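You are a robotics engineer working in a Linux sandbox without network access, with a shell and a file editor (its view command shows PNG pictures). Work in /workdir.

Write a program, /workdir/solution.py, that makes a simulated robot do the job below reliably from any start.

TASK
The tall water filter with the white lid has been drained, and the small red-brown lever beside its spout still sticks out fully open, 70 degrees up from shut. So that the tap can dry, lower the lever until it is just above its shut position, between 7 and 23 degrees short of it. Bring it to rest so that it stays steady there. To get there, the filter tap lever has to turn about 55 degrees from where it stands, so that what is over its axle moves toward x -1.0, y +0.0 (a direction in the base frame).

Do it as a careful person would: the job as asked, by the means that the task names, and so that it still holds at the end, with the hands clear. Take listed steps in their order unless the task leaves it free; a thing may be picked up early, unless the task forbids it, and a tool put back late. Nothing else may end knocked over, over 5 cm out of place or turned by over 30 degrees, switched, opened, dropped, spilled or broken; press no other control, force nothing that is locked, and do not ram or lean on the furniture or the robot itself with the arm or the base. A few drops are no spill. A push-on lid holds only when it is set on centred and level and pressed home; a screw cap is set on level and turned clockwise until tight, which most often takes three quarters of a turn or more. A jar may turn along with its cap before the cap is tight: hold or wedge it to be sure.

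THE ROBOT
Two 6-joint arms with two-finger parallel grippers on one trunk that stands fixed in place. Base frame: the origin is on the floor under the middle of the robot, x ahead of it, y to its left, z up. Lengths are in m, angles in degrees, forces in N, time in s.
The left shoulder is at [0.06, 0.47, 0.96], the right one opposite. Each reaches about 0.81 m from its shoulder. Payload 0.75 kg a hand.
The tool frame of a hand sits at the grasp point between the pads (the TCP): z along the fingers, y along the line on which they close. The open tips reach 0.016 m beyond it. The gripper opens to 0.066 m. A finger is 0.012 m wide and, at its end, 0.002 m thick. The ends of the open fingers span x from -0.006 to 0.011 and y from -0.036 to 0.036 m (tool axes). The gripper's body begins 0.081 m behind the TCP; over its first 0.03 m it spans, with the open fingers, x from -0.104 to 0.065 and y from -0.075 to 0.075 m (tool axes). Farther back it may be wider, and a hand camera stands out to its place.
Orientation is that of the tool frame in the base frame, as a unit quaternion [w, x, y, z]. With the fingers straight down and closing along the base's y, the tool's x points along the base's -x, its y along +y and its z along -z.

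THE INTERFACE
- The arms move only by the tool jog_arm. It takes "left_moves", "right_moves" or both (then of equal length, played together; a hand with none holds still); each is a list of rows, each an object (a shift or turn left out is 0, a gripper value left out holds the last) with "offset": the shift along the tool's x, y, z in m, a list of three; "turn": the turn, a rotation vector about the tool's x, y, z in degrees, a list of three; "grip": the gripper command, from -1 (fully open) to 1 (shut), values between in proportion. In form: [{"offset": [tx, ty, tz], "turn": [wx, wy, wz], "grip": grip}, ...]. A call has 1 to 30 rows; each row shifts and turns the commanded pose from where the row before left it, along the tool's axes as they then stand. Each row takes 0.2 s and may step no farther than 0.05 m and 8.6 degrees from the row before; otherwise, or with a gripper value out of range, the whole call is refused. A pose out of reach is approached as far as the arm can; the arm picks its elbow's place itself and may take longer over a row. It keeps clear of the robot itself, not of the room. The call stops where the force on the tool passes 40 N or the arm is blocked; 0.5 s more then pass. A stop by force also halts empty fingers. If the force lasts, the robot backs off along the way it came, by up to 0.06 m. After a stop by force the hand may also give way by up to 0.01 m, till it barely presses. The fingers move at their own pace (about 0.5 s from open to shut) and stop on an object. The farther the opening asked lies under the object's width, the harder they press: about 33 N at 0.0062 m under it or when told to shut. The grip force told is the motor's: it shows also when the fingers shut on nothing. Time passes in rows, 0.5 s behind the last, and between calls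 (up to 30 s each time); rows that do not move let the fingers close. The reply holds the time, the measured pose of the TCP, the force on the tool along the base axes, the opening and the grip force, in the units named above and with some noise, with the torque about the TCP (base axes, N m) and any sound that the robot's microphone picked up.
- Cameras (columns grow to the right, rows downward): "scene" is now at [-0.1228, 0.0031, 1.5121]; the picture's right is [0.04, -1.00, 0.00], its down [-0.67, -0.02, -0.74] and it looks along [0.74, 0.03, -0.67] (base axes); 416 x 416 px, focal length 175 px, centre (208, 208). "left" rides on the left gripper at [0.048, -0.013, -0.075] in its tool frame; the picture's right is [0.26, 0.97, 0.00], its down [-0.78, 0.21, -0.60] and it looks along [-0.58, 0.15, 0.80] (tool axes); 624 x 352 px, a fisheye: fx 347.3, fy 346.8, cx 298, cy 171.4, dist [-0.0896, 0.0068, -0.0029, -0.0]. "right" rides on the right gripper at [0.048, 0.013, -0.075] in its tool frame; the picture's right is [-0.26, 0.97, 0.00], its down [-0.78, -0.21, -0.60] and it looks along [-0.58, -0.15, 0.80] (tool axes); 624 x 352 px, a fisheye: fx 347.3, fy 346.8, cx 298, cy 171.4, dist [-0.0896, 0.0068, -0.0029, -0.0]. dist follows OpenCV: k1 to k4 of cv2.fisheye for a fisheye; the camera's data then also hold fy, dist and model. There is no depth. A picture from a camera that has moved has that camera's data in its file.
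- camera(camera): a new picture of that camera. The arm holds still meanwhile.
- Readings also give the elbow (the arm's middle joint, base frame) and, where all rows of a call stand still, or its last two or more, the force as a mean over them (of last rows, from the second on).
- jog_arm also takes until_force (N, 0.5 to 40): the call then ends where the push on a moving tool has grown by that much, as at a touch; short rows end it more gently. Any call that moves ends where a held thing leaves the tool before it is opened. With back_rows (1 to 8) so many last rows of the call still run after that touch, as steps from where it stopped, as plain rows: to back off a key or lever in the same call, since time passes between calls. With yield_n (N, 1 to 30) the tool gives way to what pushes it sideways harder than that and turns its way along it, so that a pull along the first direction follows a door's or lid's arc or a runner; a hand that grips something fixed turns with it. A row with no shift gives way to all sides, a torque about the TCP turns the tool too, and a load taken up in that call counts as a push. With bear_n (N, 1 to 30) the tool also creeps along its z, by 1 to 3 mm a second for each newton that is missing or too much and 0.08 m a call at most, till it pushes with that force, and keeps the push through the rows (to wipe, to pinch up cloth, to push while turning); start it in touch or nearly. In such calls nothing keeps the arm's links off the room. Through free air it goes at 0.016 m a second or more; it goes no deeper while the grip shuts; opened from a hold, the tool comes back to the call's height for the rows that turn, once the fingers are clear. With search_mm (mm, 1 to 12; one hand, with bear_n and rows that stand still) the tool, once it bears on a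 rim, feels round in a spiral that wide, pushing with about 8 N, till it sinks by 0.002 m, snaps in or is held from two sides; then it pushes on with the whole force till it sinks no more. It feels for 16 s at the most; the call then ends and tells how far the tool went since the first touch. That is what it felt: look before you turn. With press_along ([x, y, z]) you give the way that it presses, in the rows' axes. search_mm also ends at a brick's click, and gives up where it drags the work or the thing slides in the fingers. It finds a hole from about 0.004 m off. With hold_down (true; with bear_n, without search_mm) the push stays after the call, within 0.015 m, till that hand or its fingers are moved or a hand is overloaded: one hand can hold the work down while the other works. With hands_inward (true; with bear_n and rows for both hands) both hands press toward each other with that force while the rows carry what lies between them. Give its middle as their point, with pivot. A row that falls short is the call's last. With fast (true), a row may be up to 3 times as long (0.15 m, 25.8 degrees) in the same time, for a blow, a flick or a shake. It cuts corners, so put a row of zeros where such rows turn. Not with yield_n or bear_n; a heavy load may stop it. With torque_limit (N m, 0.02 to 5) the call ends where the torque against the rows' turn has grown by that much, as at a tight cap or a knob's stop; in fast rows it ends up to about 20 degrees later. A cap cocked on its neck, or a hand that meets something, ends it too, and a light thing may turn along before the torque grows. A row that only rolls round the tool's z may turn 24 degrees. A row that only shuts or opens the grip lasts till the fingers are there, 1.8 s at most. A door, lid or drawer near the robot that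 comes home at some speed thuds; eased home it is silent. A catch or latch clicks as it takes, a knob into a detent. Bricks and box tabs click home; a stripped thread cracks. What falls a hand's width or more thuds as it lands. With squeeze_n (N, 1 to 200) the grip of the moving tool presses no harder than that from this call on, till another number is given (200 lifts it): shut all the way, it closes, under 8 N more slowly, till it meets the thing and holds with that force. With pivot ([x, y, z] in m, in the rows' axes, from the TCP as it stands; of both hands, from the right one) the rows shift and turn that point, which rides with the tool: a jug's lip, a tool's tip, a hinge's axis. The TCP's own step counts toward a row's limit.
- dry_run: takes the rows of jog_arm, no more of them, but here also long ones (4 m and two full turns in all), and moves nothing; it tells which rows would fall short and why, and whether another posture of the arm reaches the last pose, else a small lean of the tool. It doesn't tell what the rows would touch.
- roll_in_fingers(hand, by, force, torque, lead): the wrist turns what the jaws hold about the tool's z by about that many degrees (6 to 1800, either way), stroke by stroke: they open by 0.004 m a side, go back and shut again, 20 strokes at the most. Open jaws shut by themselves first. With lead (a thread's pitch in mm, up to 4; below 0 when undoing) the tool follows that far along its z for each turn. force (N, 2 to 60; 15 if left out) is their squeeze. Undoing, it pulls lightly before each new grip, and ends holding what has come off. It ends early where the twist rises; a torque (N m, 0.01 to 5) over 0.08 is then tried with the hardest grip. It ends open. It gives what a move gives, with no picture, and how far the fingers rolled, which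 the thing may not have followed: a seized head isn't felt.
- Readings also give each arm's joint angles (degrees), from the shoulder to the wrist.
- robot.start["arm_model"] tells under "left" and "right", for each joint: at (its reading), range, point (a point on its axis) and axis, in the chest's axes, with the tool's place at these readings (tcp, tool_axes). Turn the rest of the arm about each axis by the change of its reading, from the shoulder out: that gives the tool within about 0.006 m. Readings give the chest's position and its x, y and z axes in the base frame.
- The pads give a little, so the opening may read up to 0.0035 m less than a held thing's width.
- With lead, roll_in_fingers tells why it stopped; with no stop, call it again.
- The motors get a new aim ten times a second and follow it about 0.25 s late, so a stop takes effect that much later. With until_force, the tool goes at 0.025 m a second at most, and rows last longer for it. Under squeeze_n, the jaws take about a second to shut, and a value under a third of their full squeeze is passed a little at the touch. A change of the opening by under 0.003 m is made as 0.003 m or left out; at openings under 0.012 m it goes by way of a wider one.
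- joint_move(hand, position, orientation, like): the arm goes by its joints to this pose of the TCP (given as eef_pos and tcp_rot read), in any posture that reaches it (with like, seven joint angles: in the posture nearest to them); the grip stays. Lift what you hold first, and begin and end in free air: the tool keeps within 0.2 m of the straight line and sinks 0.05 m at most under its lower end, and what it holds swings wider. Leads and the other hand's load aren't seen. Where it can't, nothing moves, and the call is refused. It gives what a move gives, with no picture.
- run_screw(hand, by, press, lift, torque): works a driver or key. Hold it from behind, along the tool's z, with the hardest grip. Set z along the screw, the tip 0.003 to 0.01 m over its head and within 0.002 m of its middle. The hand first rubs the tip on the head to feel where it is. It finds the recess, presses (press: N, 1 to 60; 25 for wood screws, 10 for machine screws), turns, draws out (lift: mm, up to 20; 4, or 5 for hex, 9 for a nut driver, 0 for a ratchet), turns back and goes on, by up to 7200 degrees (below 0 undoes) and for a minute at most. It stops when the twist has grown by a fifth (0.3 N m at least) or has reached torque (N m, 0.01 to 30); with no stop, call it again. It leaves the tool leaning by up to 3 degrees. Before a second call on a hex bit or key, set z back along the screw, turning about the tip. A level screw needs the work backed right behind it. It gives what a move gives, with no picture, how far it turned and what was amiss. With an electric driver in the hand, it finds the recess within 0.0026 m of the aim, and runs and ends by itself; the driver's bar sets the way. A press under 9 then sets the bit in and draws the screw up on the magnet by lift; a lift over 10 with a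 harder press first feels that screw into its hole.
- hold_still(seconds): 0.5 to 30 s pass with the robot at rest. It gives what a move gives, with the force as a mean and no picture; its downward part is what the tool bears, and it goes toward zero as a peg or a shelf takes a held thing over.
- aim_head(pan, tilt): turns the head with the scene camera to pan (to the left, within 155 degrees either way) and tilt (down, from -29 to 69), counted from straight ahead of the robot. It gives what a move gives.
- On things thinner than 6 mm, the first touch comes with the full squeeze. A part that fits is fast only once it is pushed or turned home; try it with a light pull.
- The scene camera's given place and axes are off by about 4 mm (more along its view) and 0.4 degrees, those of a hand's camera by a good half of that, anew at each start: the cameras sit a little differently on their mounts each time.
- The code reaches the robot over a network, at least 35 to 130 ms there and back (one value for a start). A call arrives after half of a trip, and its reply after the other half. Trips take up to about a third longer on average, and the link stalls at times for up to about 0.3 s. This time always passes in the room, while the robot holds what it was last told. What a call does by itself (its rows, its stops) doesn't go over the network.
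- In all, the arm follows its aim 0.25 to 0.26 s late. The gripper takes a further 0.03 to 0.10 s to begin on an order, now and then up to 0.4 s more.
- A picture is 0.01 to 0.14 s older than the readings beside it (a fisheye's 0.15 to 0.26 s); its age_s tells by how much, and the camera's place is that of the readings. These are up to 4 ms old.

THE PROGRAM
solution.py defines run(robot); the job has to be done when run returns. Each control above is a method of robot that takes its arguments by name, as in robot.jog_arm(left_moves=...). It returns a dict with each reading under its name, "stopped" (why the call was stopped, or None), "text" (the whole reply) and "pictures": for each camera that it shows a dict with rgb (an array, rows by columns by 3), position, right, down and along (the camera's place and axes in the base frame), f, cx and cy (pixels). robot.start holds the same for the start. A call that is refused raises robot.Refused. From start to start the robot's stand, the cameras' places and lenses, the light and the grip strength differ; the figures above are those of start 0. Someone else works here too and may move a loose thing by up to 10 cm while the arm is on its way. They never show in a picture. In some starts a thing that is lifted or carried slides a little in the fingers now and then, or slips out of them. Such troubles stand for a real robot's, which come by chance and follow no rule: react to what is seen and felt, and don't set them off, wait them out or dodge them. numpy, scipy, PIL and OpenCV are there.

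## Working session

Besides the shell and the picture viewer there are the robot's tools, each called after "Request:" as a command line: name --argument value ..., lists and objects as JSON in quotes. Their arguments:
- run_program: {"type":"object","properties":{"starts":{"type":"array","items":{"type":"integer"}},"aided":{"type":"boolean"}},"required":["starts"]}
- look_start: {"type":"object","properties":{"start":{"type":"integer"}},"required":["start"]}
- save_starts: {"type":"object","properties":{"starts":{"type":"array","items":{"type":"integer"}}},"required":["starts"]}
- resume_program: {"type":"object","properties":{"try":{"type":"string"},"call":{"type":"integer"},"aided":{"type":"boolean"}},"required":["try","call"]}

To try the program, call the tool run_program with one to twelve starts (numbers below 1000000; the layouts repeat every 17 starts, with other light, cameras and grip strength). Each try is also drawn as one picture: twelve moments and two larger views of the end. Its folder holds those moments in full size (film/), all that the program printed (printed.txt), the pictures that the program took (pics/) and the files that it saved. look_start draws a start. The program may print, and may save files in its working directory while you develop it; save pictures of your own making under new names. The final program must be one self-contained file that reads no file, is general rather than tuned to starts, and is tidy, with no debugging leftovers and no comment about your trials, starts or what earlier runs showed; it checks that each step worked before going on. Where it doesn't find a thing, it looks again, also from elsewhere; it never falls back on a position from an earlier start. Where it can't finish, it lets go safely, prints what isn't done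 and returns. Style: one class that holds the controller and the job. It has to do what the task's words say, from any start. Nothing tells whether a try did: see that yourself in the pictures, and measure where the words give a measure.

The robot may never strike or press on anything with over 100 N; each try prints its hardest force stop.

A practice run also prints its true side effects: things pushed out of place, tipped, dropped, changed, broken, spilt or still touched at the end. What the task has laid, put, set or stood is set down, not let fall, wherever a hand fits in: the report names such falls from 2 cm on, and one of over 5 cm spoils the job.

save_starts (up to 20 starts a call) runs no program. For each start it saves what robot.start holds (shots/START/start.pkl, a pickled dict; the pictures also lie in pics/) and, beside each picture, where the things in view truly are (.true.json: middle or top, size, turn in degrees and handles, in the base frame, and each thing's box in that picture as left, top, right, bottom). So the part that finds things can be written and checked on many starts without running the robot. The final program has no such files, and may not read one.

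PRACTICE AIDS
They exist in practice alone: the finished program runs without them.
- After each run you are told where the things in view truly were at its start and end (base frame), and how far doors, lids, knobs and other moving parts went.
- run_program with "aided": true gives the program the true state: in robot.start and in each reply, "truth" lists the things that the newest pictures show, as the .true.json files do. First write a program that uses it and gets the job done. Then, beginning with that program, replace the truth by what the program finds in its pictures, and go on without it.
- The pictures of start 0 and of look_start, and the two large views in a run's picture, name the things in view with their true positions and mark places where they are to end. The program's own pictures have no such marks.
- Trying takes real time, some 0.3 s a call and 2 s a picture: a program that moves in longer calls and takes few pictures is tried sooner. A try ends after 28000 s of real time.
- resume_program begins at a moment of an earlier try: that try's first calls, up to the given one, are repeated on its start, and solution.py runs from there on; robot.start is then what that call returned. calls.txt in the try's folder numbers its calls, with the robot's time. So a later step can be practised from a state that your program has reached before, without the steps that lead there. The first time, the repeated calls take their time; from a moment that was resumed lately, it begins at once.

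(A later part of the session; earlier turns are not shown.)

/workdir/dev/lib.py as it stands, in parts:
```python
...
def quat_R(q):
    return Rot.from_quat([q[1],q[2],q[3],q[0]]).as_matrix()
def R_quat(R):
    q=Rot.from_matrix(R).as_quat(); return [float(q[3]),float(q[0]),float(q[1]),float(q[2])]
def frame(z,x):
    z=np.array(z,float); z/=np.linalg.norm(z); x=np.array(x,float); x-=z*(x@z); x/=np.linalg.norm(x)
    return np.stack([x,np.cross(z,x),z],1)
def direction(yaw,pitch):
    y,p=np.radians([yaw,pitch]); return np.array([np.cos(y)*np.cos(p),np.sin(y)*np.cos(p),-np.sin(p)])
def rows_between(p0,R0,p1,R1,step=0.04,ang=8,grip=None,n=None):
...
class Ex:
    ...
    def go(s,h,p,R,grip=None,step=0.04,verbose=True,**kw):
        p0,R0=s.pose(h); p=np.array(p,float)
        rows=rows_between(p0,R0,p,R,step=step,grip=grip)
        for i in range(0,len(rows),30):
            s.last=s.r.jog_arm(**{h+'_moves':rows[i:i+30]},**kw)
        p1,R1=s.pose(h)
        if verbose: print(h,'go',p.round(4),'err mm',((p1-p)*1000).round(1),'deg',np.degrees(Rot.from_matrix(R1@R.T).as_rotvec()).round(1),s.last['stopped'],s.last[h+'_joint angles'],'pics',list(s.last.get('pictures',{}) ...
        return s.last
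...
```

View /workdir/dev/m.png

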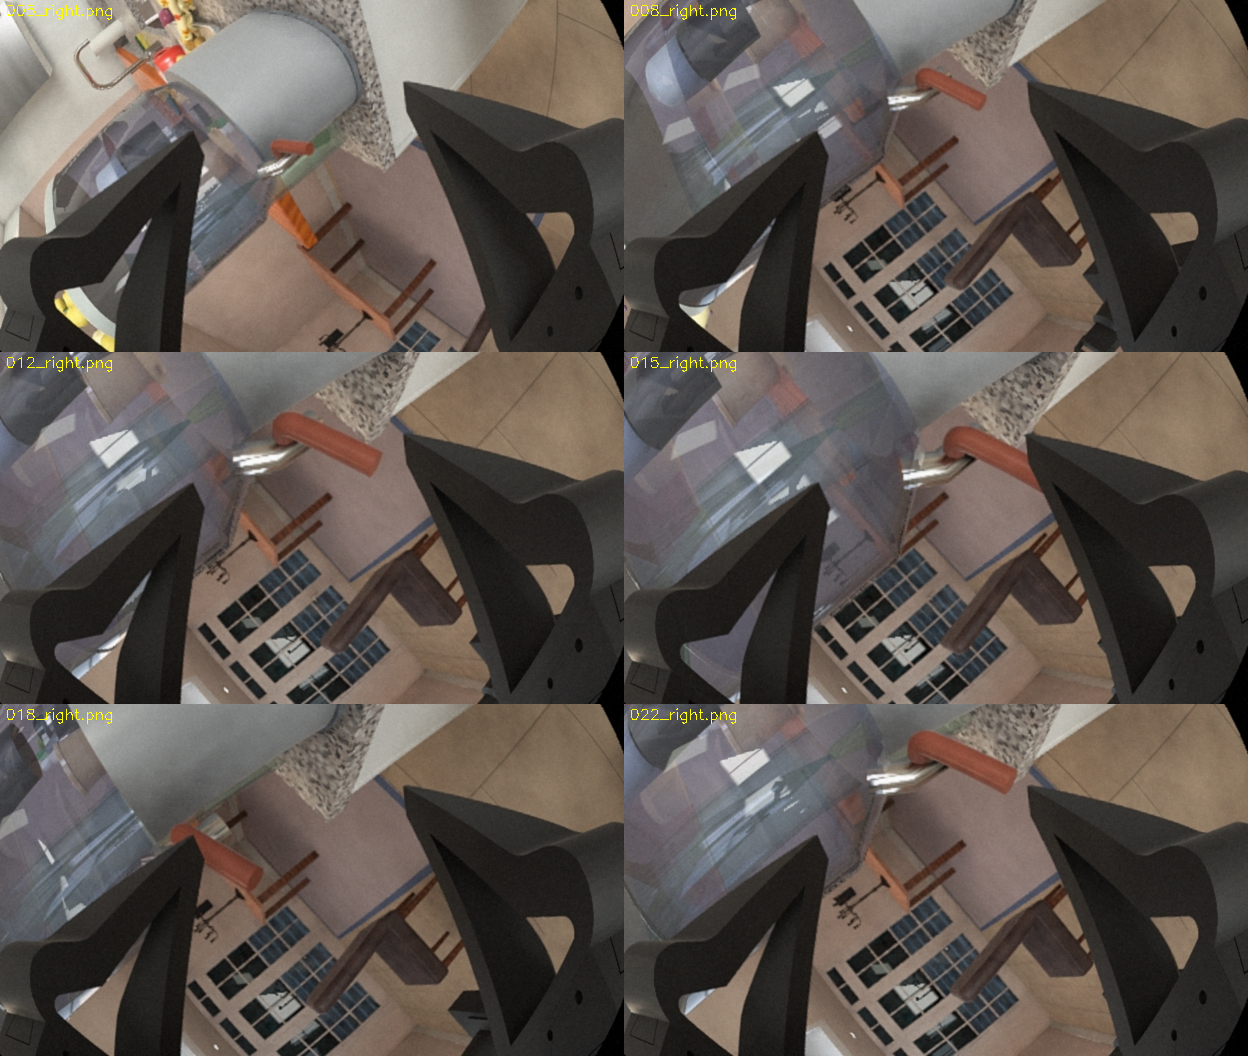

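```bash
cd /workdir; cat > dev/col.py <<'E'
import cv2,numpy as np,glob
fs=['003_start0/pics/008','004_start2/pics/013']+[sorted(glob.glob(f'runs/006_start{s}/pics/*_right.png'))[3][5:-10] for s in (1,5,6,7)]
o=[]
for f in fs:
    im=cv2.imread(f'runs/{f}_right.png')[:200,150:450];x=cv2.GaussianBlur(im.astype(np.float32),(0,0),0.8)+8
    a=np.log(x[...,2]/x[...,1]);b=np.log(x[...,1]/x[...,0])
    s=a-np.maximum(0,b-0.45*a)*1.2
    m=cv2.erode((s>0.45).astype(np.uint8),np.ones((9,9)))>0
    print(f,np.median(im[m],0)[::-1],np.percentile(a[m],[5,50,95]).round(2),np.percentile(b[m],[5,50,95]).round(2))
    g=lambda v:cv2.applyColorMap(np.clip(v*255,0,255).astype(np.uint8),cv2.COLORMAP_JET)
    o.append(np.hstack([im,g(a),g(b),g(s)]))
cv2.imwrite('dev/m.png',np.vstack(o))
E
python3 dev/col.py
```

```text
003_start0/pics/008 [163.  81.  60.] [0.62 0.66 0.7 ] [0.23 0.26 0.29]
004_start2/pics/013 [216. 118.  95.] [0.51 0.57 0.6 ] [0.17 0.2  0.22]
006_start1/pics/012 [138.  75.  57.] [0.51 0.56 0.59] [0.21 0.24 0.26]
006_start5/pics/012 [139.  77.  60.] [0.5  0.54 0.57] [0.19 0.22 0.24]
006_start6/pics/012 [128.  75.  64.] [0.48 0.5  0.54] [0.12 0.15 0.18]
006_start7/pics/012 [138.  75.  57.] [0.5  0.56 0.59] [0.22 0.25 0.29]
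```

View /workdir/dev/m.png

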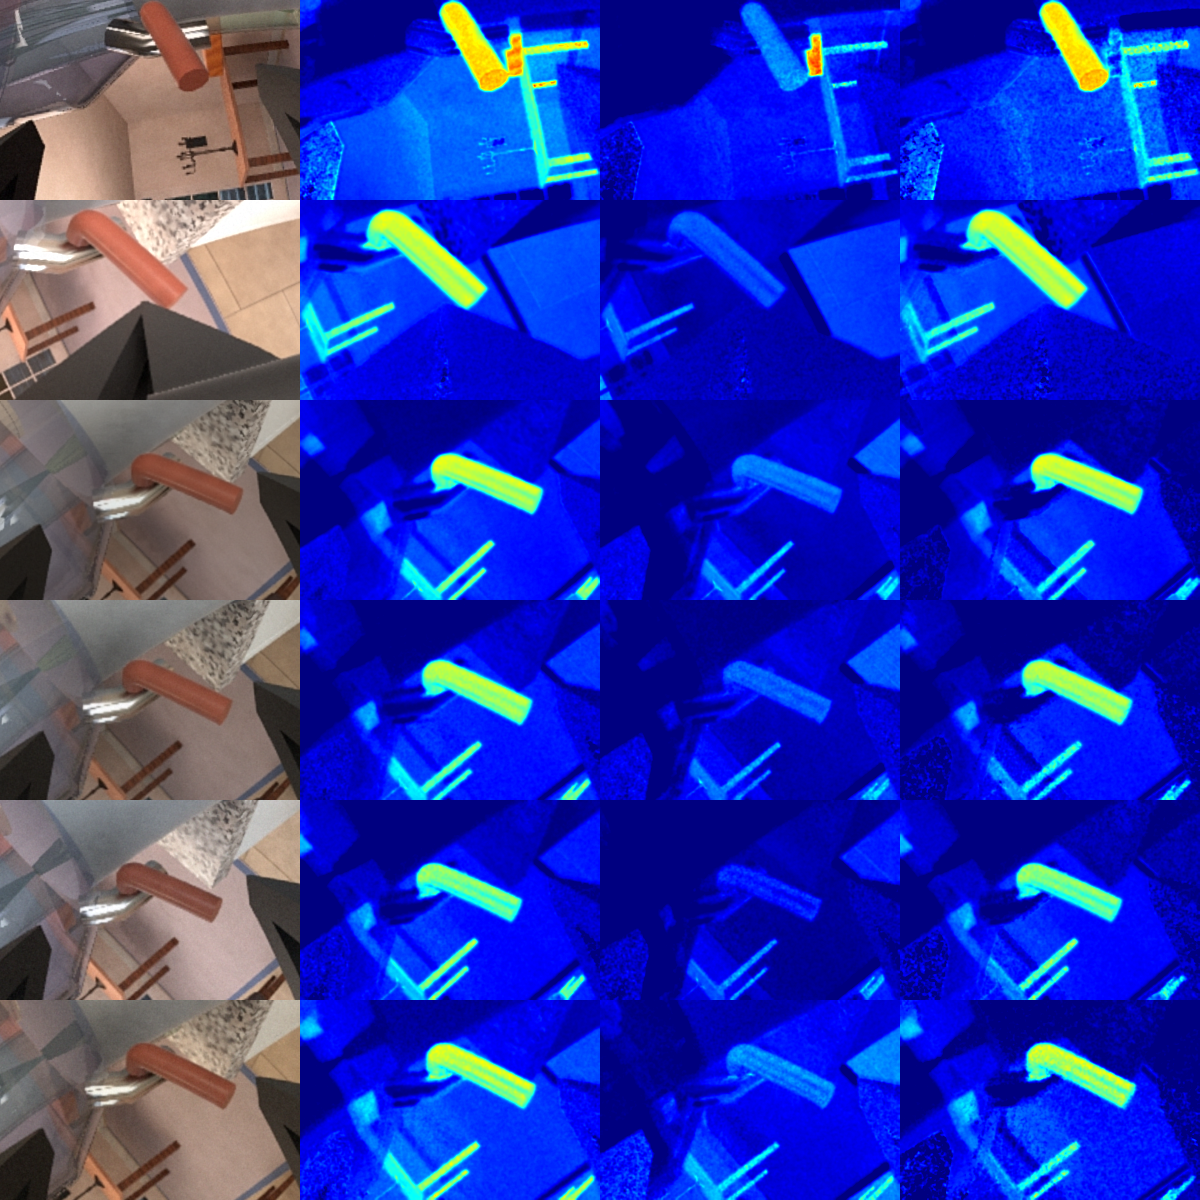

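```bash
cd /workdir; cat > dev/vis.py <<'E'
import sys; sys.path.insert(0,'dev')
from lib import *
from scipy.optimize import least_squares
from scipy.ndimage import map_coordinates
def unit(v): return v/np.linalg.norm(v,axis=-1,keepdims=True)
def axes(p): return np.stack([p['right'],p['down'],p['along']],1)
def rays_cam(p,uv):
    uv=np.asarray(uv,float).reshape(-1,2)
    xy=(uv-[p['cx'],p['cy']])/[p['f'],p.get('fy',p['f'])]
    if p.get('model')=='fisheye':
        rd=np.maximum(np.hypot(*xy.T),1e-9);t=rd.copy();k=p['dist']
        for _ in range(8): t=rd/(1+k[0]*t**2+k[1]*t**4+k[2]*t**6+k[3]*t**8)
        return np.c_[xy/rd[:,None]*np.sin(t)[:,None],np.cos(t)]
    return unit(np.c_[xy,np.ones(len(xy))])
def proj_cam(p,X):
    X=np.atleast_2d(X);r=np.maximum(np.hypot(X[:,0],X[:,1]),1e-9);t=np.arctan2(r,X[:,2]);k=p['dist']
    rd=t*(1+k[0]*t**2+k[1]*t**4+k[2]*t**6+k[3]*t**8)
    return X[:,:2]/r[:,None]*rd[:,None]*[p['f'],p['fy']]+[p['cx'],p['cy']]
def redness(rgb,s=0.8):
    x=cv2.GaussianBlur(rgb.astype(np.float32),(0,0),s)+8
    a=np.log(x[...,0]/x[...,1]);b=np.log(x[...,1]/x[...,2])
    return a-1.2*np.maximum(0,b-0.45*a)
def outline(p,near,k=5):
    s=redness(p['rgb']);ker=cv2.getStructuringElement(cv2.MORPH_ELLIPSE,(k,k))
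    m=cv2.morphologyEx((s>0.38).astype(np.uint8),cv2.MORPH_OPEN,ker)
    n,lab,st,cen=cv2.connectedComponentsWithStats(m)
    i=1+np.argmin(np.linalg.norm(cen[1:]-near,axis=1)-np.sqrt(st[1:,4]))
    m=(lab==i).astype(np.uint8)
    c=max(cv2.findContours(m,cv2.RETR_EXTERNAL,cv2.CHAIN_APPROX_NONE)[0],key=len)[:,0]
    g=cv2.GaussianBlur(m.astype(np.float32),(0,0),2);gy,gx=np.gradient(g)
    H,W=m.shape;c=c[(c.min(1)>3)&(c[:,0]<W-4)&(c[:,1]<H-4)]
    nrm=-unit(np.c_[gx[c[:,1],c[:,0]],gy[c[:,1],c[:,0]]]+1e-9)
    ts=np.linspace(-3,3,13)+0.5
    P=c[:,None]+ts[None,:,None]*nrm[:,None]
    prof=np.stack([map_coordinates(p['rgb'][...,j].astype(float),[P[...,1],P[...,0]],order=1,mode='nearest') for j in range(3)],-1)
    ins=prof[:,:2].mean(1);out=prof[:,-2:].mean(1);d=ins-out
    w=np.clip(np.einsum('ntc,nc->nt',prof-out[:,None],d)/np.maximum((d*d).sum(1),1)[:,None],0,1)
    t=ts[0]-0.25+w.sum(1)*0.5
    return c+t[:,None]*nrm,m
ANG=np.linspace(0,2*np.pi,20,endpoint=False)
def circle(c,n,R):
    n=unit(n);u=unit(np.cross(n,[0.3,0.5,0.81]));v=np.cross(n,u)
    return c+R*(np.outer(np.cos(ANG),u)+np.outer(np.sin(ANG),v))
def parts(S,P,Rl):
    # S shape; P pivot, Rl lever axes (radial, y, normal) in camera frame
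    R,y1,r2,y2,L,ye=S
    pts=np.array([[0,0,0],[0,-y1,0],[r2,-y2,0],[L,-ye,0]])@Rl.T+P
    C=[circle(pts[0],pts[1]-pts[0],R),circle(pts[1],pts[1],R),circle(pts[2],pts[2],R),circle(pts[3],pts[3]-pts[2],R)]
    return [np.vstack(C[i:i+2]) for i in range(3)]
def sdist(rays,prt,f=347):
    z=unit(rays.mean(0));x=unit(np.cross([0,1,0],z));B=np.stack([x,np.cross(z,x),z],1)
    flat=lambda v:(lambda w:f*w[:,:2]/w[:,2:])(v@B)
    q=flat(rays);out=[]
    for pt in prt:
        h=flat(pt);h=h[cv2.convexHull(h.astype(np.float32),returnPoints=False)[:,0]]
        e=np.roll(h,-1,0)-h;n=unit(np.c_[e[:,1],-e[:,0]])
        out.append((q@n.T-(h*n).sum(1)).max(1))
    return np.min(out,0)
def lever_R(th):
    t=np.radians(th);d=np.array([-np.sin(t),0,-np.cos(t)]);y=np.array([0,1.,0])
    return np.stack([d,y,np.cross(d,y)],1)
def draw(p,uv,prt,z=3):
    im=cv2.resize(p['rgb'][...,::-1].copy(),None,fx=z,fy=z,interpolation=cv2.INTER_CUBIC)
    for pt in prt:
        h=cv2.convexHull(((proj_cam(p,pt)+0.5)*z-0.5).astype(np.float32))
        cv2.polylines(im,[h.round().astype(np.int32)],True,(0,255,0),1)
    for u in uv: cv2.circle(im,tuple(((u+0.5)*z-0.5).round().astype(int)),1,(255,0,0),-1)
    c=(uv.mean(0)*z).astype(int);im=cv2.copyMakeBorder(im,300,300,300,300,cv2.BORDER_CONSTANT)
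    return im[c[1]+300-50*z:c[1]+300+50*z,c[0]+300-66*z:c[0]+300+66*z]
E
cat > dev/cal.py <<'E'
from vis import *
from scipy.sparse import lil_matrix
D=[]
for s in (0,1,2,5,6,7):
    for k,(tag,c,r) in enumerate(pickle.load(open(f'runs/006_start{s}/log.pkl','rb'))):
        if c!='right' or k not in (2,3,6,7,8): continue
        p=r['pictures'][c];t=[x for x in r['truth'] if 'lever' in x['name']][0]
        if 'box' not in t: continue
        b=t['box'];uv,m=outline(p,[(b[0]+b[2])/2,(b[1]+b[3])/2])
        A=axes(p);P=A.T@(np.array(t['pivot'])-p['position'])
        cen=A.T@(np.array(t['centre'])-p['position']);rc=rays_cam(p,uv)
        P0=P+unit(rc.mean(0))*np.linalg.norm(cen)-cen
        D.append(dict(s=s,k=k,p=p,uv=uv,rays=rc[::2],A=A,P=P,P0=P0,t=t))
S0=np.array([0.0048,0.009,0.004,0.0135,0.036,0.020])
def one(d,S,x0=None):
    def f(x):
        Rl=Rot.from_rotvec(np.radians(x[3:])).as_matrix()@d['A'].T@lever_R(74)
        return np.r_[sdist(d['rays'],parts(S,d['P0']+x[:3]/1000,Rl)),x[3:]/4*2]
    return least_squares(f,np.zeros(6) if x0 is None else x0,loss='soft_l1',f_scale=0.5,diff_step=None,x_scale=1)
X=[one(d,S0).x for d in D]
def full(v):
    S=np.r_[v[:4]/1000,0.036,v[4]/1000];o=[]
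    for i,d in enumerate(D):
        x=v[5+6*i:11+6*i];Rl=Rot.from_rotvec(np.radians(x[3:])).as_matrix()@d['A'].T@lever_R(74)
        o.append(np.r_[sdist(d['rays'],parts(S,d['P0']+x[:3]/1000,Rl)),x[3:]/4*2])
    return o
v=np.r_[S0[[0,1,2,3,5]]*1000,np.ravel(X)];o=full(v);sp=lil_matrix((sum(map(len,o)),len(v)),dtype=int);r0=0
for i,x in enumerate(o): sp[r0:r0+len(x),:5]=1;sp[r0:r0+len(x),5+6*i:11+6*i]=1;r0+=len(x)
r=least_squares(lambda v:np.concatenate(full(v)),v,jac_sparsity=sp,loss='soft_l1',f_scale=0.5,max_nfev=60);v=r.x
print(v[:5]);S=np.r_[v[:4]/1000,0.036,v[4]/1000];ims=[]
for i,(d,o) in enumerate(zip(D,full(v))):
    x=v[5+6*i:11+6*i];P=d['P0']+x[:3]/1000
    print(d['s'],d['k'],'med %.2f'%np.median(np.abs(o)),'dist fit %.1f read %.1f'%(np.linalg.norm(P)*1000,np.linalg.norm(d['P'])*1000),'dP base',(d['A']@(P-d['P'])*1000).round(1),'rot base',(d['A']@x[3:]).round(1))
    ims.append(draw(d['p'],d['uv'],parts(S,P,Rot.from_rotvec(np.radians(x[3:])).as_matrix()@d['A'].T@lever_R(74))))
cv2.imwrite('dev/m.png',np.vstack([np.hstack(ims[i:i+3]) for i in (0,3,15)]))
E
PYTHONPATH=dev python3 dev/cal.py
```

```text
Traceback (most recent call last):
  File "/workdir/dev/cal.py", line 1, in <module>
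    from vis import *
  File "/workdir/dev/vis.py", line 2, in <module>
    from lib import *
  File "/workdir/dev/lib.py", line 1, in <module>
    import numpy as np, cv2, pickle
ModuleNotFoundError: No module named 'cv2'
```

View /workdir/dev/m.png

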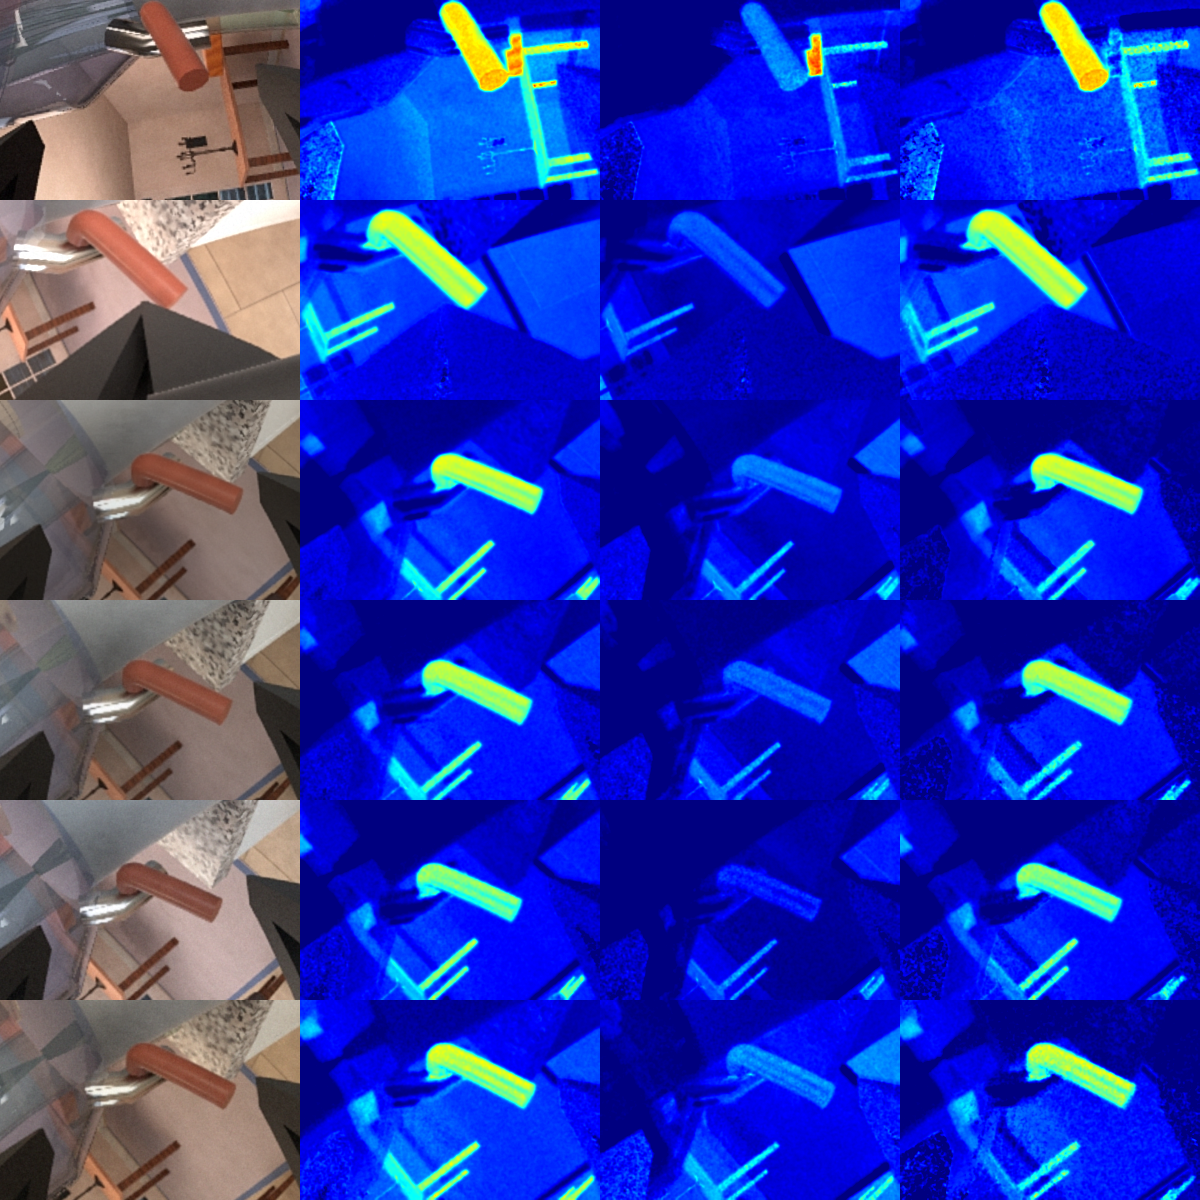

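```bash
cd /workdir; time python3 dev/cal.py
```

```text
Traceback (most recent call last):
  File "/workdir/dev/cal.py", line 29, in <module>
    r=least_squares(lambda v:np.concatenate(full(v)),v,jac_sparsity=sp,loss='soft_l1',f_scale=0.5,max_nfev=60);v=r.x
  File "/workdir/dev/cal.py", line 29, in <lambda>
    r=least_squares(lambda v:np.concatenate(full(v)),v,jac_sparsity=sp,loss='soft_l1',f_scale=0.5,max_nfev=60);v=r.x
                             ~~~~~~~~~~~~~~^^^^^^^^^
ValueError: need at least one array to concatenate

real	0m1.178s
user	0m0.924s
sys	0m0.168s
```

```bash
cd /workdir; python3 - <<'E'
import re
s=open('dev/cal.py').read()
s=s.replace("        if 'box' not in t: continue\n        b=t['box'];uv,m=outline(p,[(b[0]+b[2])/2,(b[1]+b[3])/2])\n","        uv,m=outline(p,proj_cam(p,axes(p).T@(np.array(t['centre'])-p['position']))[0])\n")
open('dev/cal.py','w').write(s)
E
time python3 dev/cal.py
```

```text
[ 4.66477726  7.53578764  2.77409428 11.16646873 19.31849567]
0 2 med 0.15 dist fit 185.1 read 241.7 dP base [-14.9 -47.9  30.3] rot base [ 1.4  0.7 -2.8]
0 3 med 0.21 dist fit 126.6 read 167.1 dP base [-12.9 -32.7  22.9] rot base [ 0.3  0.7 -2.7]
0 6 med 0.26 dist fit 124.9 read 165.1 dP base [-15.5 -31.1  22.9] rot base [-0.4  0.4 -3.4]
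0 7 med 0.32 dist fit 125.7 read 162.3 dP base [-30.2 -16.9  15. ] rot base [-1.9 -1.  -4.1]
0 8 med 0.25 dist fit 129.0 read 163.1 dP base [-34.   -5.3   8.6] rot base [ 0.5 -1.  -3.1]
1 2 med 0.17 dist fit 187.0 read 233.0 dP base [-18.9 -39.8  13.2] rot base [-0.9  1.5  0.9]
1 3 med 0.18 dist fit 135.1 read 168.3 dP base [-13.7 -28.6  10.2] rot base [0.2 2.1 1.5]
1 6 med 0.20 dist fit 135.1 read 168.1 dP base [-15.  -27.2  11.2] rot base [0.3 2.1 0.1]
1 7 med 0.23 dist fit 131.2 read 160.6 dP base [-21.6 -19.4   6. ] rot base [-3.1 -0.3 -4.5]
1 8 med 0.23 dist fit 133.2 read 161.3 dP base [-21.7 -17.4   4.9] rot base [-5.  -1.8 -5.7]
2 2 med 0.24 dist fit 190.0 read 246.6 dP base [-17.1 -49.2  23.1] rot base [5.2 9.5 1.4]
2 3 med 0.27 dist fit 130.4 read 167.6 dP base [-10.7 -33.6  12.9] rot base [ 9.5  9.3 -0.8]
2 6 med 0.37 dist fit 128.9 read 164.9 dP base [-13.3 -31.7  11.8] rot base [ 5.9  7.7 -3.2]
2 7 med 0.28 dist fit 129.5 read 160.1 dP base [-19.9 -24.7   4.4] rot base [ 6.8  5.4 -5.8]
2 8 med 0.31 dist fit 139.0 read 161.0 dP base [-19.2 -13.6   0. ] rot base [ 3.9  0.6 -7.3]
5 2 med 0.19 dist fit 200.3 read 247.8 dP base [-17.7 -39.9  18.7] rot base [ 0.3  3.3 -1.2]
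5 3 med 0.20 dist fit 137.0 read 166.5 dP base [-12.5 -24.7  10.3] rot base [ 0.5  2.4 -2.8]
5 6 med 0.18 dist fit 137.1 read 167.6 dP base [-14.9 -23.9  11.8] rot base [-1.4  1.8 -4.2]
5 7 med 0.26 dist fit 135.7 read 162.1 dP base [-20.  -15.9   7.1] rot base [-1.3 -0.2 -6.5]
5 8 med 0.30 dist fit 138.7 read 160.7 dP base [-20.1  -7.8   4.8] rot base [-0.2 -1.7 -6.3]
6 2 med 0.29 dist fit 208.8 read 244.3 dP base [ -9.5 -31.9  12.9] rot base [-10.4  -6.  -15.7]
6 3 med 0.62 dist fit 145.6 read 169.6 dP base [ -7.9 -20.8   9.5] rot base [ -7.9  -7.7 -18. ]
6 6 med 0.51 dist fit 143.1 read 167.1 dP base [-10.8 -18.2  11.8] rot base [ -1.8  -6.3 -12.7]
6 7 med 0.51 dist fit 141.7 read 164.2 dP base [-18.2  -9.7  11.2] rot base [ 5.8 -4.5 -6.1]
6 8 med 0.34 dist fit 145.9 read 164.4 dP base [-17.6  -2.8   7.6] rot base [ 1.1 -5.2 -5.2]
7 2 med 0.28 dist fit 198.8 read 245.5 dP base [-15.1 -42.1  14.4] rot base [-0.2  4.1 -3.6]
7 3 med 0.27 dist fit 136.2 read 168.2 dP base [-10.5 -29.4   8.5] rot base [8.9 7.3 0.1]
7 6 med 0.33 dist fit 135.8 read 165.8 dP base [-11.1 -27.1   8.3] rot base [ 2.2  6.4 -2. ]
7 7 med 0.45 dist fit 131.1 read 157.9 dP base [-17.  -21.4   3.7] rot base [ 1.1  2.6 -5.9]
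7 8 med 0.31 dist fit 131.7 read 158.4 dP base [-17.9 -20.9   3. ] rot base [-0.2  2.  -6.6]
real	0m22.137s
user	0m21.784s
sys	0m0.608s
```

```bash
cd /workdir; sed -i 's/for i in (0,3,15)/for i in (1,11,21)/' dev/cal.py; python3 dev/cal.py >/dev/null
```

```text
(no output)
```

View /workdir/dev/m.png

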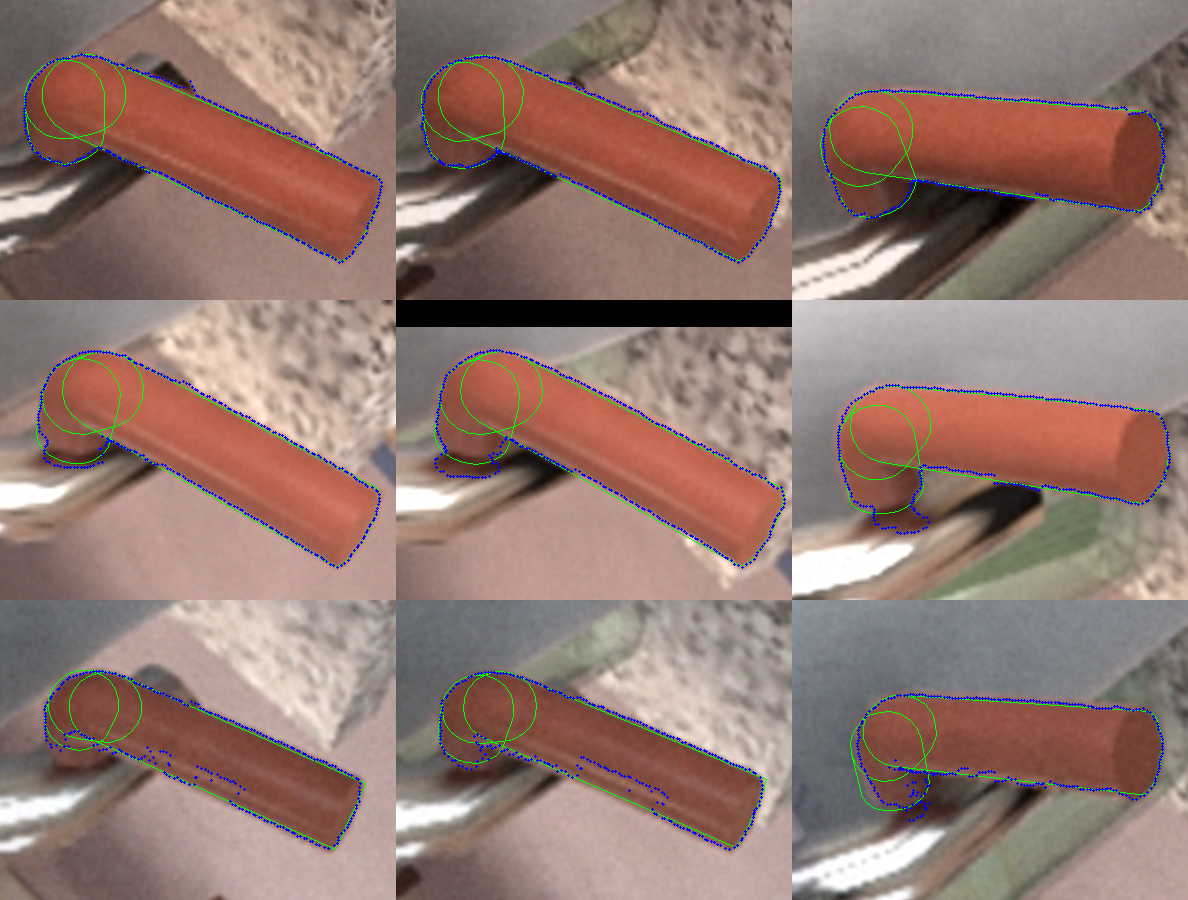

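```bash
cd /workdir; python3 - <<'E'
import cv2,numpy as np,pickle,glob
o=[]
for s in (0,1,2,5,6,7):
    f=sorted(glob.glob(f'runs/006_start{s}/pics/*_right.png'))[2]
    im=cv2.imread(f); im=(255*(im/255.)**0.6).astype(np.uint8)
    for x in range(0,624,50): cv2.line(im,(x,0),(x,351),(0,255,0),1) if x%100==0 else None
    for y in range(0,352,100): cv2.line(im,(0,y),(623,y),(0,255,0),1)
    cv2.putText(im,str(s),(5,25),0,1,(0,255,255),2);o.append(im)
cv2.imwrite('dev/m.png',np.vstack([np.hstack(o[i:i+2]) for i in (0,2,4)]))
E
```

```text
(no output)
```

View /workdir/dev/m.png

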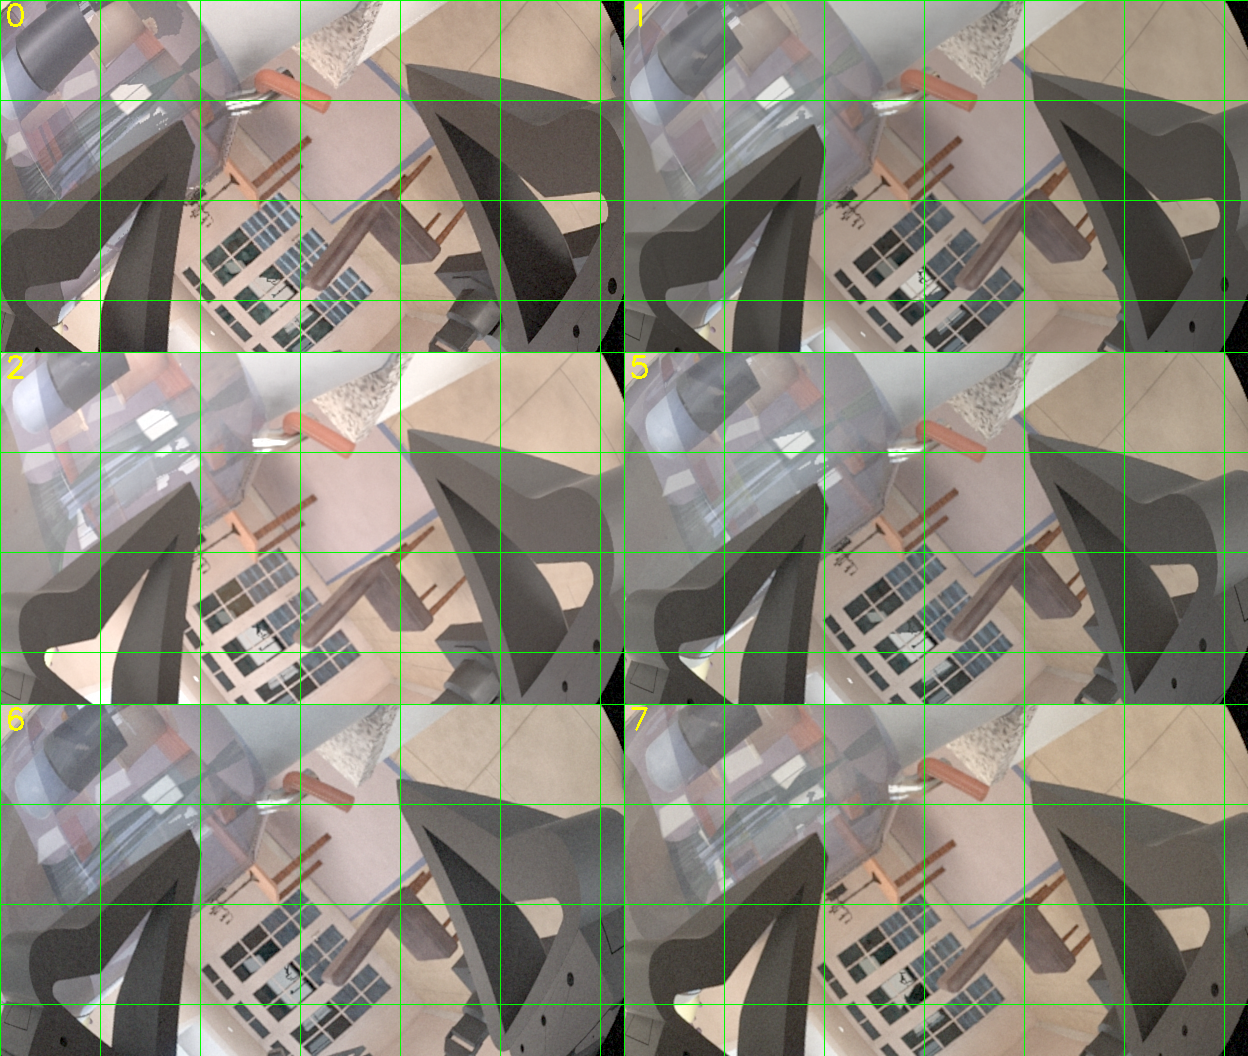

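```bash
cd /workdir; cat > dev/mover.py <<'E'
def unit(v): return v/np.linalg.norm(v,axis=-1,keepdims=True)
def rollframe(yaw,pitch,roll):
    z=direction(yaw,pitch); R=frame(z,direction(yaw-90,0))
    return R@Rot.from_rotvec([0,0,np.radians(roll)]).as_matrix()
J=[0,1,3,4,5,6]
class Arm:
    def __init__(s,robot):
        s.r=robot;s.last=robot.start;s.m=robot.start['arm_model']['right'];s.log=[]
        s.edge=np.zeros((2,6))
    def q(s): return np.array(s.last['right_joint angles'],float)[J]
    def pose(s): return np.array(s.last['right_eef_pos']),quat_R(s.last['right_tcp_rot'])
    def fk(s,q):
        R=np.eye(3);t=np.array(s.r.start['chest position'],float)
        for j,a in zip(J,q):
            Rj=Rot.from_rotvec(unit(np.array(s.m['axis'][j]))*np.radians(a-s.m['at'][j])).as_matrix();p=np.array(s.m['point'][j])
            t=t+R@(p-Rj@p);R=R@Rj
        return R@s.m['tcp']+t,Rot.from_matrix(R@np.array(s.m['tool_axes']).T).as_matrix()
    def ik(s,p,R,q0):
        def f(q):
            a,b=s.fk(q);return np.r_[(a-p)*1000,np.degrees(Rot.from_matrix(b@R.T).as_rotvec())*3]
        return least_squares(f,q0).x
    def jm(s,p,R,like):
        s.last=s.r.joint_move(hand='right',position=[float(v) for v in p],orientation=R_quat(R),like=like)
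        s.qc=s.ik(p,R,s.q())
    def send(s,qs,step=0.01,grip=None):
        rows=[]
        for q in qs:
            rows+=rows_between(*s.fk(s.qc),*s.fk(q),step=step if q is qs[-1] else 0.045,grip=grip);s.qc=q
        rows.append({'offset':[0,0,0]})
        s.last=s.r.jog_arm(right_moves=rows)
        if s.last['stopped']: print('STOP',s.last['stopped'])
    def learn(s):
        c=s.qc.copy();pat=np.array([1.5,2.5,-2.5,2,2,2])
        for sg in (1,-1,1):
            s.send([c+sg*pat]);gap=s.qc-s.ik(*s.pose(),s.q())
            s.edge[(sg*pat>0).astype(int),range(6)]=gap
        print('edges',s.edge.round(2).tolist())
    def move(s,p,R,step=0.01,grip=None):
        q0=s.ik(*s.pose(),s.q());q1=s.ik(p,R,q0);dq=q1-q0;side=(dq>0).astype(int)
        gap=s.edge[side,range(6)];mid=s.edge.mean(0)
        gap=np.where(np.abs(dq)>0.04,gap,mid+0.7*(gap-mid))
        s.send([q0+mid+0.85*(gap-mid),q1+gap],step,grip)
        q2=s.ik(*s.pose(),s.q());moved=(q2-q0)*np.sign(dq)>0.15
        for j in np.flatnonzero(moved): s.edge[side[j],j]+=0.5*((s.qc-q2)[j]-s.edge[side[j],j])
        return s.pose()[0]-p,q2-q1
    def pic(s,c,tag=None):
        r=s.r.camera(camera=c);s.log.append((tag,c,r,s.last));return r['pictures'][c]
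E
cat > dev/e5.py <<'E'
from scipy.optimize import least_squares
def run(robot):
    e=Ex(robot);a=Arm(robot)
    t=[x for x in robot.start['truth'] if 'lever' in x['name']][0]
    c=np.array(t['centre'])
    p,R=e.pose('left'); e.go('left',[0.28,0.35,1.16],R,verbose=False)
    cam=np.array([0.048,0.013,-0.075]); along=np.array([-0.58,-0.15,0.80]); down=np.array([-0.78,-0.21,-0.6]); right=np.array([-0.26,0.97,0])
    def view(R,dist,du,dv): return c-R@(cam+dist*unit(along+du*right+dv*down))
    R=rollframe(15,0,15)
    a.jm(view(R,0.36,0,-0.1),R,[40,-10,0,125,30,-55,-100]);print(a.last['right_joint angles'],a.pose()[0])
    robot.aim_head(pan=0,tilt=35);a.pic('scene','scene');a.pic('right','lookout')
    R=rollframe(55,0,15);p=view(R,0.24,0,-0.1)
    a.send([a.ik(p,R,a.q())],0.03);print(a.last['right_joint angles'],a.pose()[0]-p)
    a.learn()
    print(a.move(p,R));a.pic('right','far')
    for g in (0,1,-1):
        a.last=robot.jog_arm(right_moves=[{'grip':g}]*4);a.pic('right','grip%d'%g)
    p=view(R,0.17,0,-0.15);print(a.move(p,R),a.last['right_joint angles']);a.pic('right','near')
    p=view(R,0.14,0.1,-0.25);print(a.move(p,R,grip=1));a.pic('right','nearer')
    h=view(R,0.2,0,-0.15)+[0.016,0,0.005];pt=lambda f:h+0.037*np.array([-np.sin(np.radians(f)),0,-np.cos(np.radians(f))])
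    for f in (112,112,100,88,76,68,60,56,52,50,48,46,44,70):
        p0=a.pose()[0];err,dq=a.move(pt(f),R,step=0.004);print(f,(err*1000).round(1),dq.round(2))
    pickle.dump(a.log,open('log.pkl','wb'))
E
cat dev/lib.py dev/mover.py dev/e5.py > solution.py
```

```text
(no output)
```

Request:
run_program --starts '[0,1,6]' --aided true

```text
start 0: the program ran to its end; ended at 51 s after 35 calls; force stops 0; side effects: none; picture: runs/007_start0/film.png
truly, at the start (base frame, m): filter tap lever middle [0.564, -0.048, 1.055], turned to 70.0 degrees (shut 0.0, open 70.0)
truly, at the end (base frame, m): filter tap lever middle [0.564, -0.048, 1.055], turned to 70.0 degrees (shut 0.0, open 70.0); water filter tank middle [0.717, -0.022, 1.055], turned -90.0 degrees; filter top tank middle [0.715, -0.022, 1.216], turned -90.0 degrees; slim vase middle [0.727, 0.115, 1.09], turned -90.0 degrees; filter lid middle [0.715, -0.023, 1.314], turned -90.0 degrees; glass cake stand middle [0.864, -0.335, 0.977], turned -90.0 degrees; crumb brush middle [0.883, -0.345, 1.049], turned -1.0 degrees; bin lid middle [0.441, -0.397, 0.664], turned to -0.0 degrees (shut 0.0, open 100.0)
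truly, parts that move: filter tap lever turns from 0 (shut) to 70 (open) degrees: 70 at the start, 70 to 70 on the way, 70 at the end; bin lid turns from 0 (shut) to 100 (open) degrees: -0 at the start, -0 to -0 on the way, -0 at the end
[59.1, 6.7, 0.0, 146.6, 47.9, -69.8, -95.2] [ 0.3705 -0.222   0.9781]
[17.5, 20.8, 0.0, 112.2, -49.2, -53.2, -41.1] [-0.00389477  0.00047925 -0.00964305]
edges [[-0.27, -2.46, -0.45, -0.18, -0.61, -0.05], [0.32, -0.53, 0.23, 0.83, 0.16, -0.32]]
(array([-1.49476611e-03, -9.20745512e-04,  5.69453244e-05]), array([-0.11938605, -0.16067464,  0.35730882, -0.07517768, -0.35739912,
       -0.22417554]))
(array([-0.00131091, -0.00120715,  0.00014757]), array([ 0.08570178, -0.45831995,  0.54387801,  0.40839462,  0.38226628,
        0.11996601])) [26.3, 21.5, 0.0, 104.3, -42.7, -44.3, -41.3]
(array([-0.00096566,  0.00094143,  0.00047249]), array([ 0.01648076, -0.07562734, -0.12353458, -0.80123542,  0.08152151,
       -0.05660668]))
112 [ 1.5 -1.3  1.8] [-0.39  0.09 -0.39 -0.76 -0.36  0.74]
112 [-0.6 -0.7  1.6] [-0.11 -0.17  0.1  -0.1  -0.28  0.01]
100 [-0.3 -0.2  0.6] [ 0.1  -0.2   0.14  0.28  0.24  0.  ]
88 [ 0.5 -0.5 -0.1] [-0.14  0.13 -0.08 -0.15 -0.28  0.11]
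76 [ 0.5 -0.3 -1. ] [-0.01  0.21  0.03  0.35 -0.22 -0.4 ]
68 [-0.4  0.2 -0.3] [-0.01  0.07  0.02 -0.07 -0.19  0.01]
60 [-0.  -0.4  0. ] [-0.04 -0.12  0.02 -0.22  0.22  0.12]
56 [-0.7 -0.2 -0.5] [ 0.02 -0.19  0.14 -0.24  0.34  0.07]
52 [-0.4  0.4 -1.2] [ 0.    0.04 -0.02 -0.38  0.16  0.29]
50 [-0.1  0.7 -0.7] [ 0.03  0.05 -0.13 -0.36  0.2   0.18]
48 [-0.8  0.4 -0.8] [ 0.02 -0.1   0.02 -0.49  0.32  0.21]
46 [ 0.5  0.  -1. ] [ 0.08  0.05 -0.01  0.26  0.3  -0.33]
44 [-0.1 -0.1 -1.1] [ 0.11 -0.09  0.13  0.22  0.43 -0.17]
70 [ 1.3 -1.   0.9] [-0.04 -0.06 -0.05  0.39  0.17 -0.5 ]

start 1: the program ran to its end; ended at 49 s after 35 calls; force stops 0; side effects: none; picture: runs/007_start1/film.png
truly, at the start (base frame, m): filter tap lever middle [0.564, 0.052, 1.055], turned to 70.0 degrees (shut 0.0, open 70.0); slim vase middle [0.727, 0.215, 1.09], turned -90.0 degrees
truly, at the end (base frame, m): filter tap lever middle [0.564, 0.052, 1.055], turned to 70.0 degrees (shut 0.0, open 70.0); water filter tank middle [0.717, 0.078, 1.055], turned -90.0 degrees; filter top tank middle [0.715, 0.078, 1.216], turned -90.0 degrees; slim vase middle [0.727, 0.215, 1.09], turned -90.0 degrees; filter lid middle [0.715, 0.077, 1.314], turned -90.0 degrees; glass cake stand middle [0.864, -0.235, 0.977], turned -90.0 degrees; crumb brush middle [0.883, -0.245, 1.049], turned -1.0 degrees; bin lid middle [0.441, -0.297, 0.664], turned to -0.0 degrees (shut 0.0, open 100.0)
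truly, parts that move: filter tap lever turns from 0 (shut) to 70 (open) degrees: 70 at the start, 70 to 70 on the way, 70 at the end; bin lid turns from 0 (shut) to 100 (open) degrees: -0 at the start, -0 to -0 on the way, -0 at the end
[68.3, 16.2, 0.0, 127.6, 59.2, -69.0, -105.2] [ 0.3706 -0.1229  0.9874]
[30.6, 27.0, 0.0, 102.1, -36.1, -44.0, -47.6] [-0.00429477  0.00037925 -0.01144305]
edges [[-0.31, -2.47, -0.81, 0.02, -0.44, 0.29], [0.18, -0.38, 0.04, 0.46, 0.05, 0.17]]
(array([ 0.00090523, -0.00092075,  0.00175695]), array([-0.11284905, -0.20073845, -0.10731313, -0.20891382,  0.29913575,
        0.5257472 ]))
(array([ 0.00098909, -0.00120715, -0.00135243]), array([-0.20283532,  0.05335916, -0.00350688, -0.5467658 ,  0.08717147,
        0.34022289])) [37.2, 30.4, 0.0, 89.2, -33.2, -33.9, -46.7]
(array([-0.00086566,  0.00044143, -0.00032751]), array([ 0.14285004, -0.10660556,  0.12272819,  0.25181118,  0.25972342,
       -0.36992562]))
112 [ 1.3 -1.2 -1.4] [-0.08  0.17  0.1   0.64 -0.21 -0.13]
112 [-0.1  0.6 -0.2] [ 0.09  0.06 -0.06  0.2   0.04  0.18]
100 [-0.3  0.2  1.3] [-0.03 -0.03 -0.04 -0.2  -0.25  0.17]
88 [-0.8 -0.2  0.8] [-0.04 -0.08  0.14 -0.13 -0.38  0.06]
76 [ 2.1 -2.3  1.2] [-0.2  -0.09  0.01  0.43  0.03 -0.33]
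68 [ 0.  -0.7 -1. ] [-0.03 -0.01  0.15  0.1   0.01  0.09]
60 [-0.7 -0.6 -2.1] [-0.02 -0.04  0.27 -0.18  0.13 -0.24]
56 [-0.2 -0.5  1. ] [ 0.06 -0.23  0.14  0.31  0.22 -0.04]
52 [-1.  -0.1 -0.7] [ 0.12 -0.11  0.27  0.31  0.06 -0.07]
50 [-0.4  0.8 -1.3] [ 0.06  0.2  -0.04 -0.02 -0.18  0.12]
48 [ 0.2 -0.2  0.6] [-0.06  0.   -0.04 -0.1  -0.12 -0.14]
46 [-0.3 -0.3 -0.1] [-0.1   0.01  0.04 -0.39 -0.21  0.36]
44 [-0.3  0.1 -0.7] [-0.03  0.08  0.02 -0.17 -0.16  0.25]
70 [ 0.5 -1.   1.8] [-0.17 -0.18 -0.03 -0.41  0.03  0.31]

start 6: the program ran to its end; ended at 48 s after 35 calls; force stops 0; side effects: none; picture: runs/007_start6/film.png
truly, at the start (base frame, m): filter tap lever middle [0.564, -0.048, 1.055], turned to 70.0 degrees (shut 0.0, open 70.0)
truly, at the end (base frame, m): filter tap lever middle [0.564, -0.048, 1.055], turned to 70.0 degrees (shut 0.0, open 70.0); water filter tank middle [0.717, -0.022, 1.055], turned -90.0 degrees; filter top tank middle [0.715, -0.022, 1.216], turned -90.0 degrees; slim vase middle [0.727, 0.115, 1.09], turned -90.0 degrees; filter lid middle [0.715, -0.023, 1.314], turned -90.0 degrees; glass cake stand middle [0.864, -0.335, 0.977], turned -90.0 degrees; crumb brush middle [0.883, -0.345, 1.049], turned -1.0 degrees; bin lid middle [0.441, -0.397, 0.664], turned to -0.0 degrees (shut 0.0, open 100.0)
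truly, parts that move: filter tap lever turns from 0 (shut) to 70 (open) degrees: 70 at the start, 70 to 70 on the way, 70 at the end; bin lid turns from 0 (shut) to 100 (open) degrees: -0 at the start, -0 to -0 on the way, -0 at the end
[59.3, 7.0, 0.0, 146.6, 48.1, -69.9, -95.4] [ 0.3698 -0.2211  0.9766]
[17.4, 21.0, 0.0, 112.0, -49.0, -53.5, -41.2] [-0.00219477 -0.00032075 -0.00954305]
edges [[-0.05, -2.41, -0.8, 0.26, -0.45, -0.2], [0.05, -0.12, 0.1, 0.24, -0.1, 0.38]]
(array([-9.47661128e-05,  7.79254488e-04, -4.30546756e-05]), array([ 0.11546846, -0.00466594, -0.0410498 ,  0.04759226,  0.15123954,
       -0.20248198]))
(array([ 0.00108909,  0.00029285, -0.00075243]), array([-0.09477698,  0.27162028, -0.32102961, -0.36316251, -0.06224015,
        0.08596657])) [26.1, 22.2, 0.0, 103.5, -43.4, -44.7, -41.3]
(array([ 7.34344763e-04,  4.14280198e-05, -3.22750691e-03]), array([-0.02548375,  0.36691066,  0.02713806,  0.24842174, -0.18520933,
        0.11707653]))
112 [-0.2 -1.1  1.7] [-0.08 -0.26  0.13  0.12 -0.02 -0.22]
112 [ 0.2 -0.8  0.8] [-0.06 -0.1   0.06  0.15 -0.04 -0.13]
100 [-0.   0.3  0.9] [ 0.07 -0.06 -0.03  0.17  0.04 -0.03]
88 [-0.   0.3  0.9] [-0.02 -0.03 -0.13 -0.23 -0.02  0.23]
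76 [-0.3 -0.1 -0.2] [-0.05  0.05  0.03 -0.13 -0.21  0.05]
68 [ 0.1 -0.6  1.5] [-0.01 -0.05  0.1   0.49 -0.33 -0.28]
60 [ 1.2  0.  -0.6] [-0.    0.19 -0.18  0.16  0.06 -0.01]
56 [ 0.3  0.5 -0.4] [ 0.14  0.05 -0.03  0.33  0.2  -0.24]
52 [-0.2 -0.4 -0.9] [ 0.06 -0.    0.21  0.39  0.01 -0.18]
50 [ 0.8 -0.5 -0. ] [-0.02 -0.02 -0.04  0.12  0.21  0.28]
48 [ 0.1 -0.5  0.5] [ 0.01 -0.17  0.07  0.08  0.26  0.13]
46 [ 0.2 -0.3  0.1] [-0.01 -0.12 -0.02 -0.14  0.34  0.18]
44 [ 1.2 -0.5 -1.1] [-0.07  0.11 -0.15 -0.09  0.31  0.16]
70 [ 1.  -0.6  0.6] [-0.02 -0.18 -0.13 -0.14  0.63  0.24]
```

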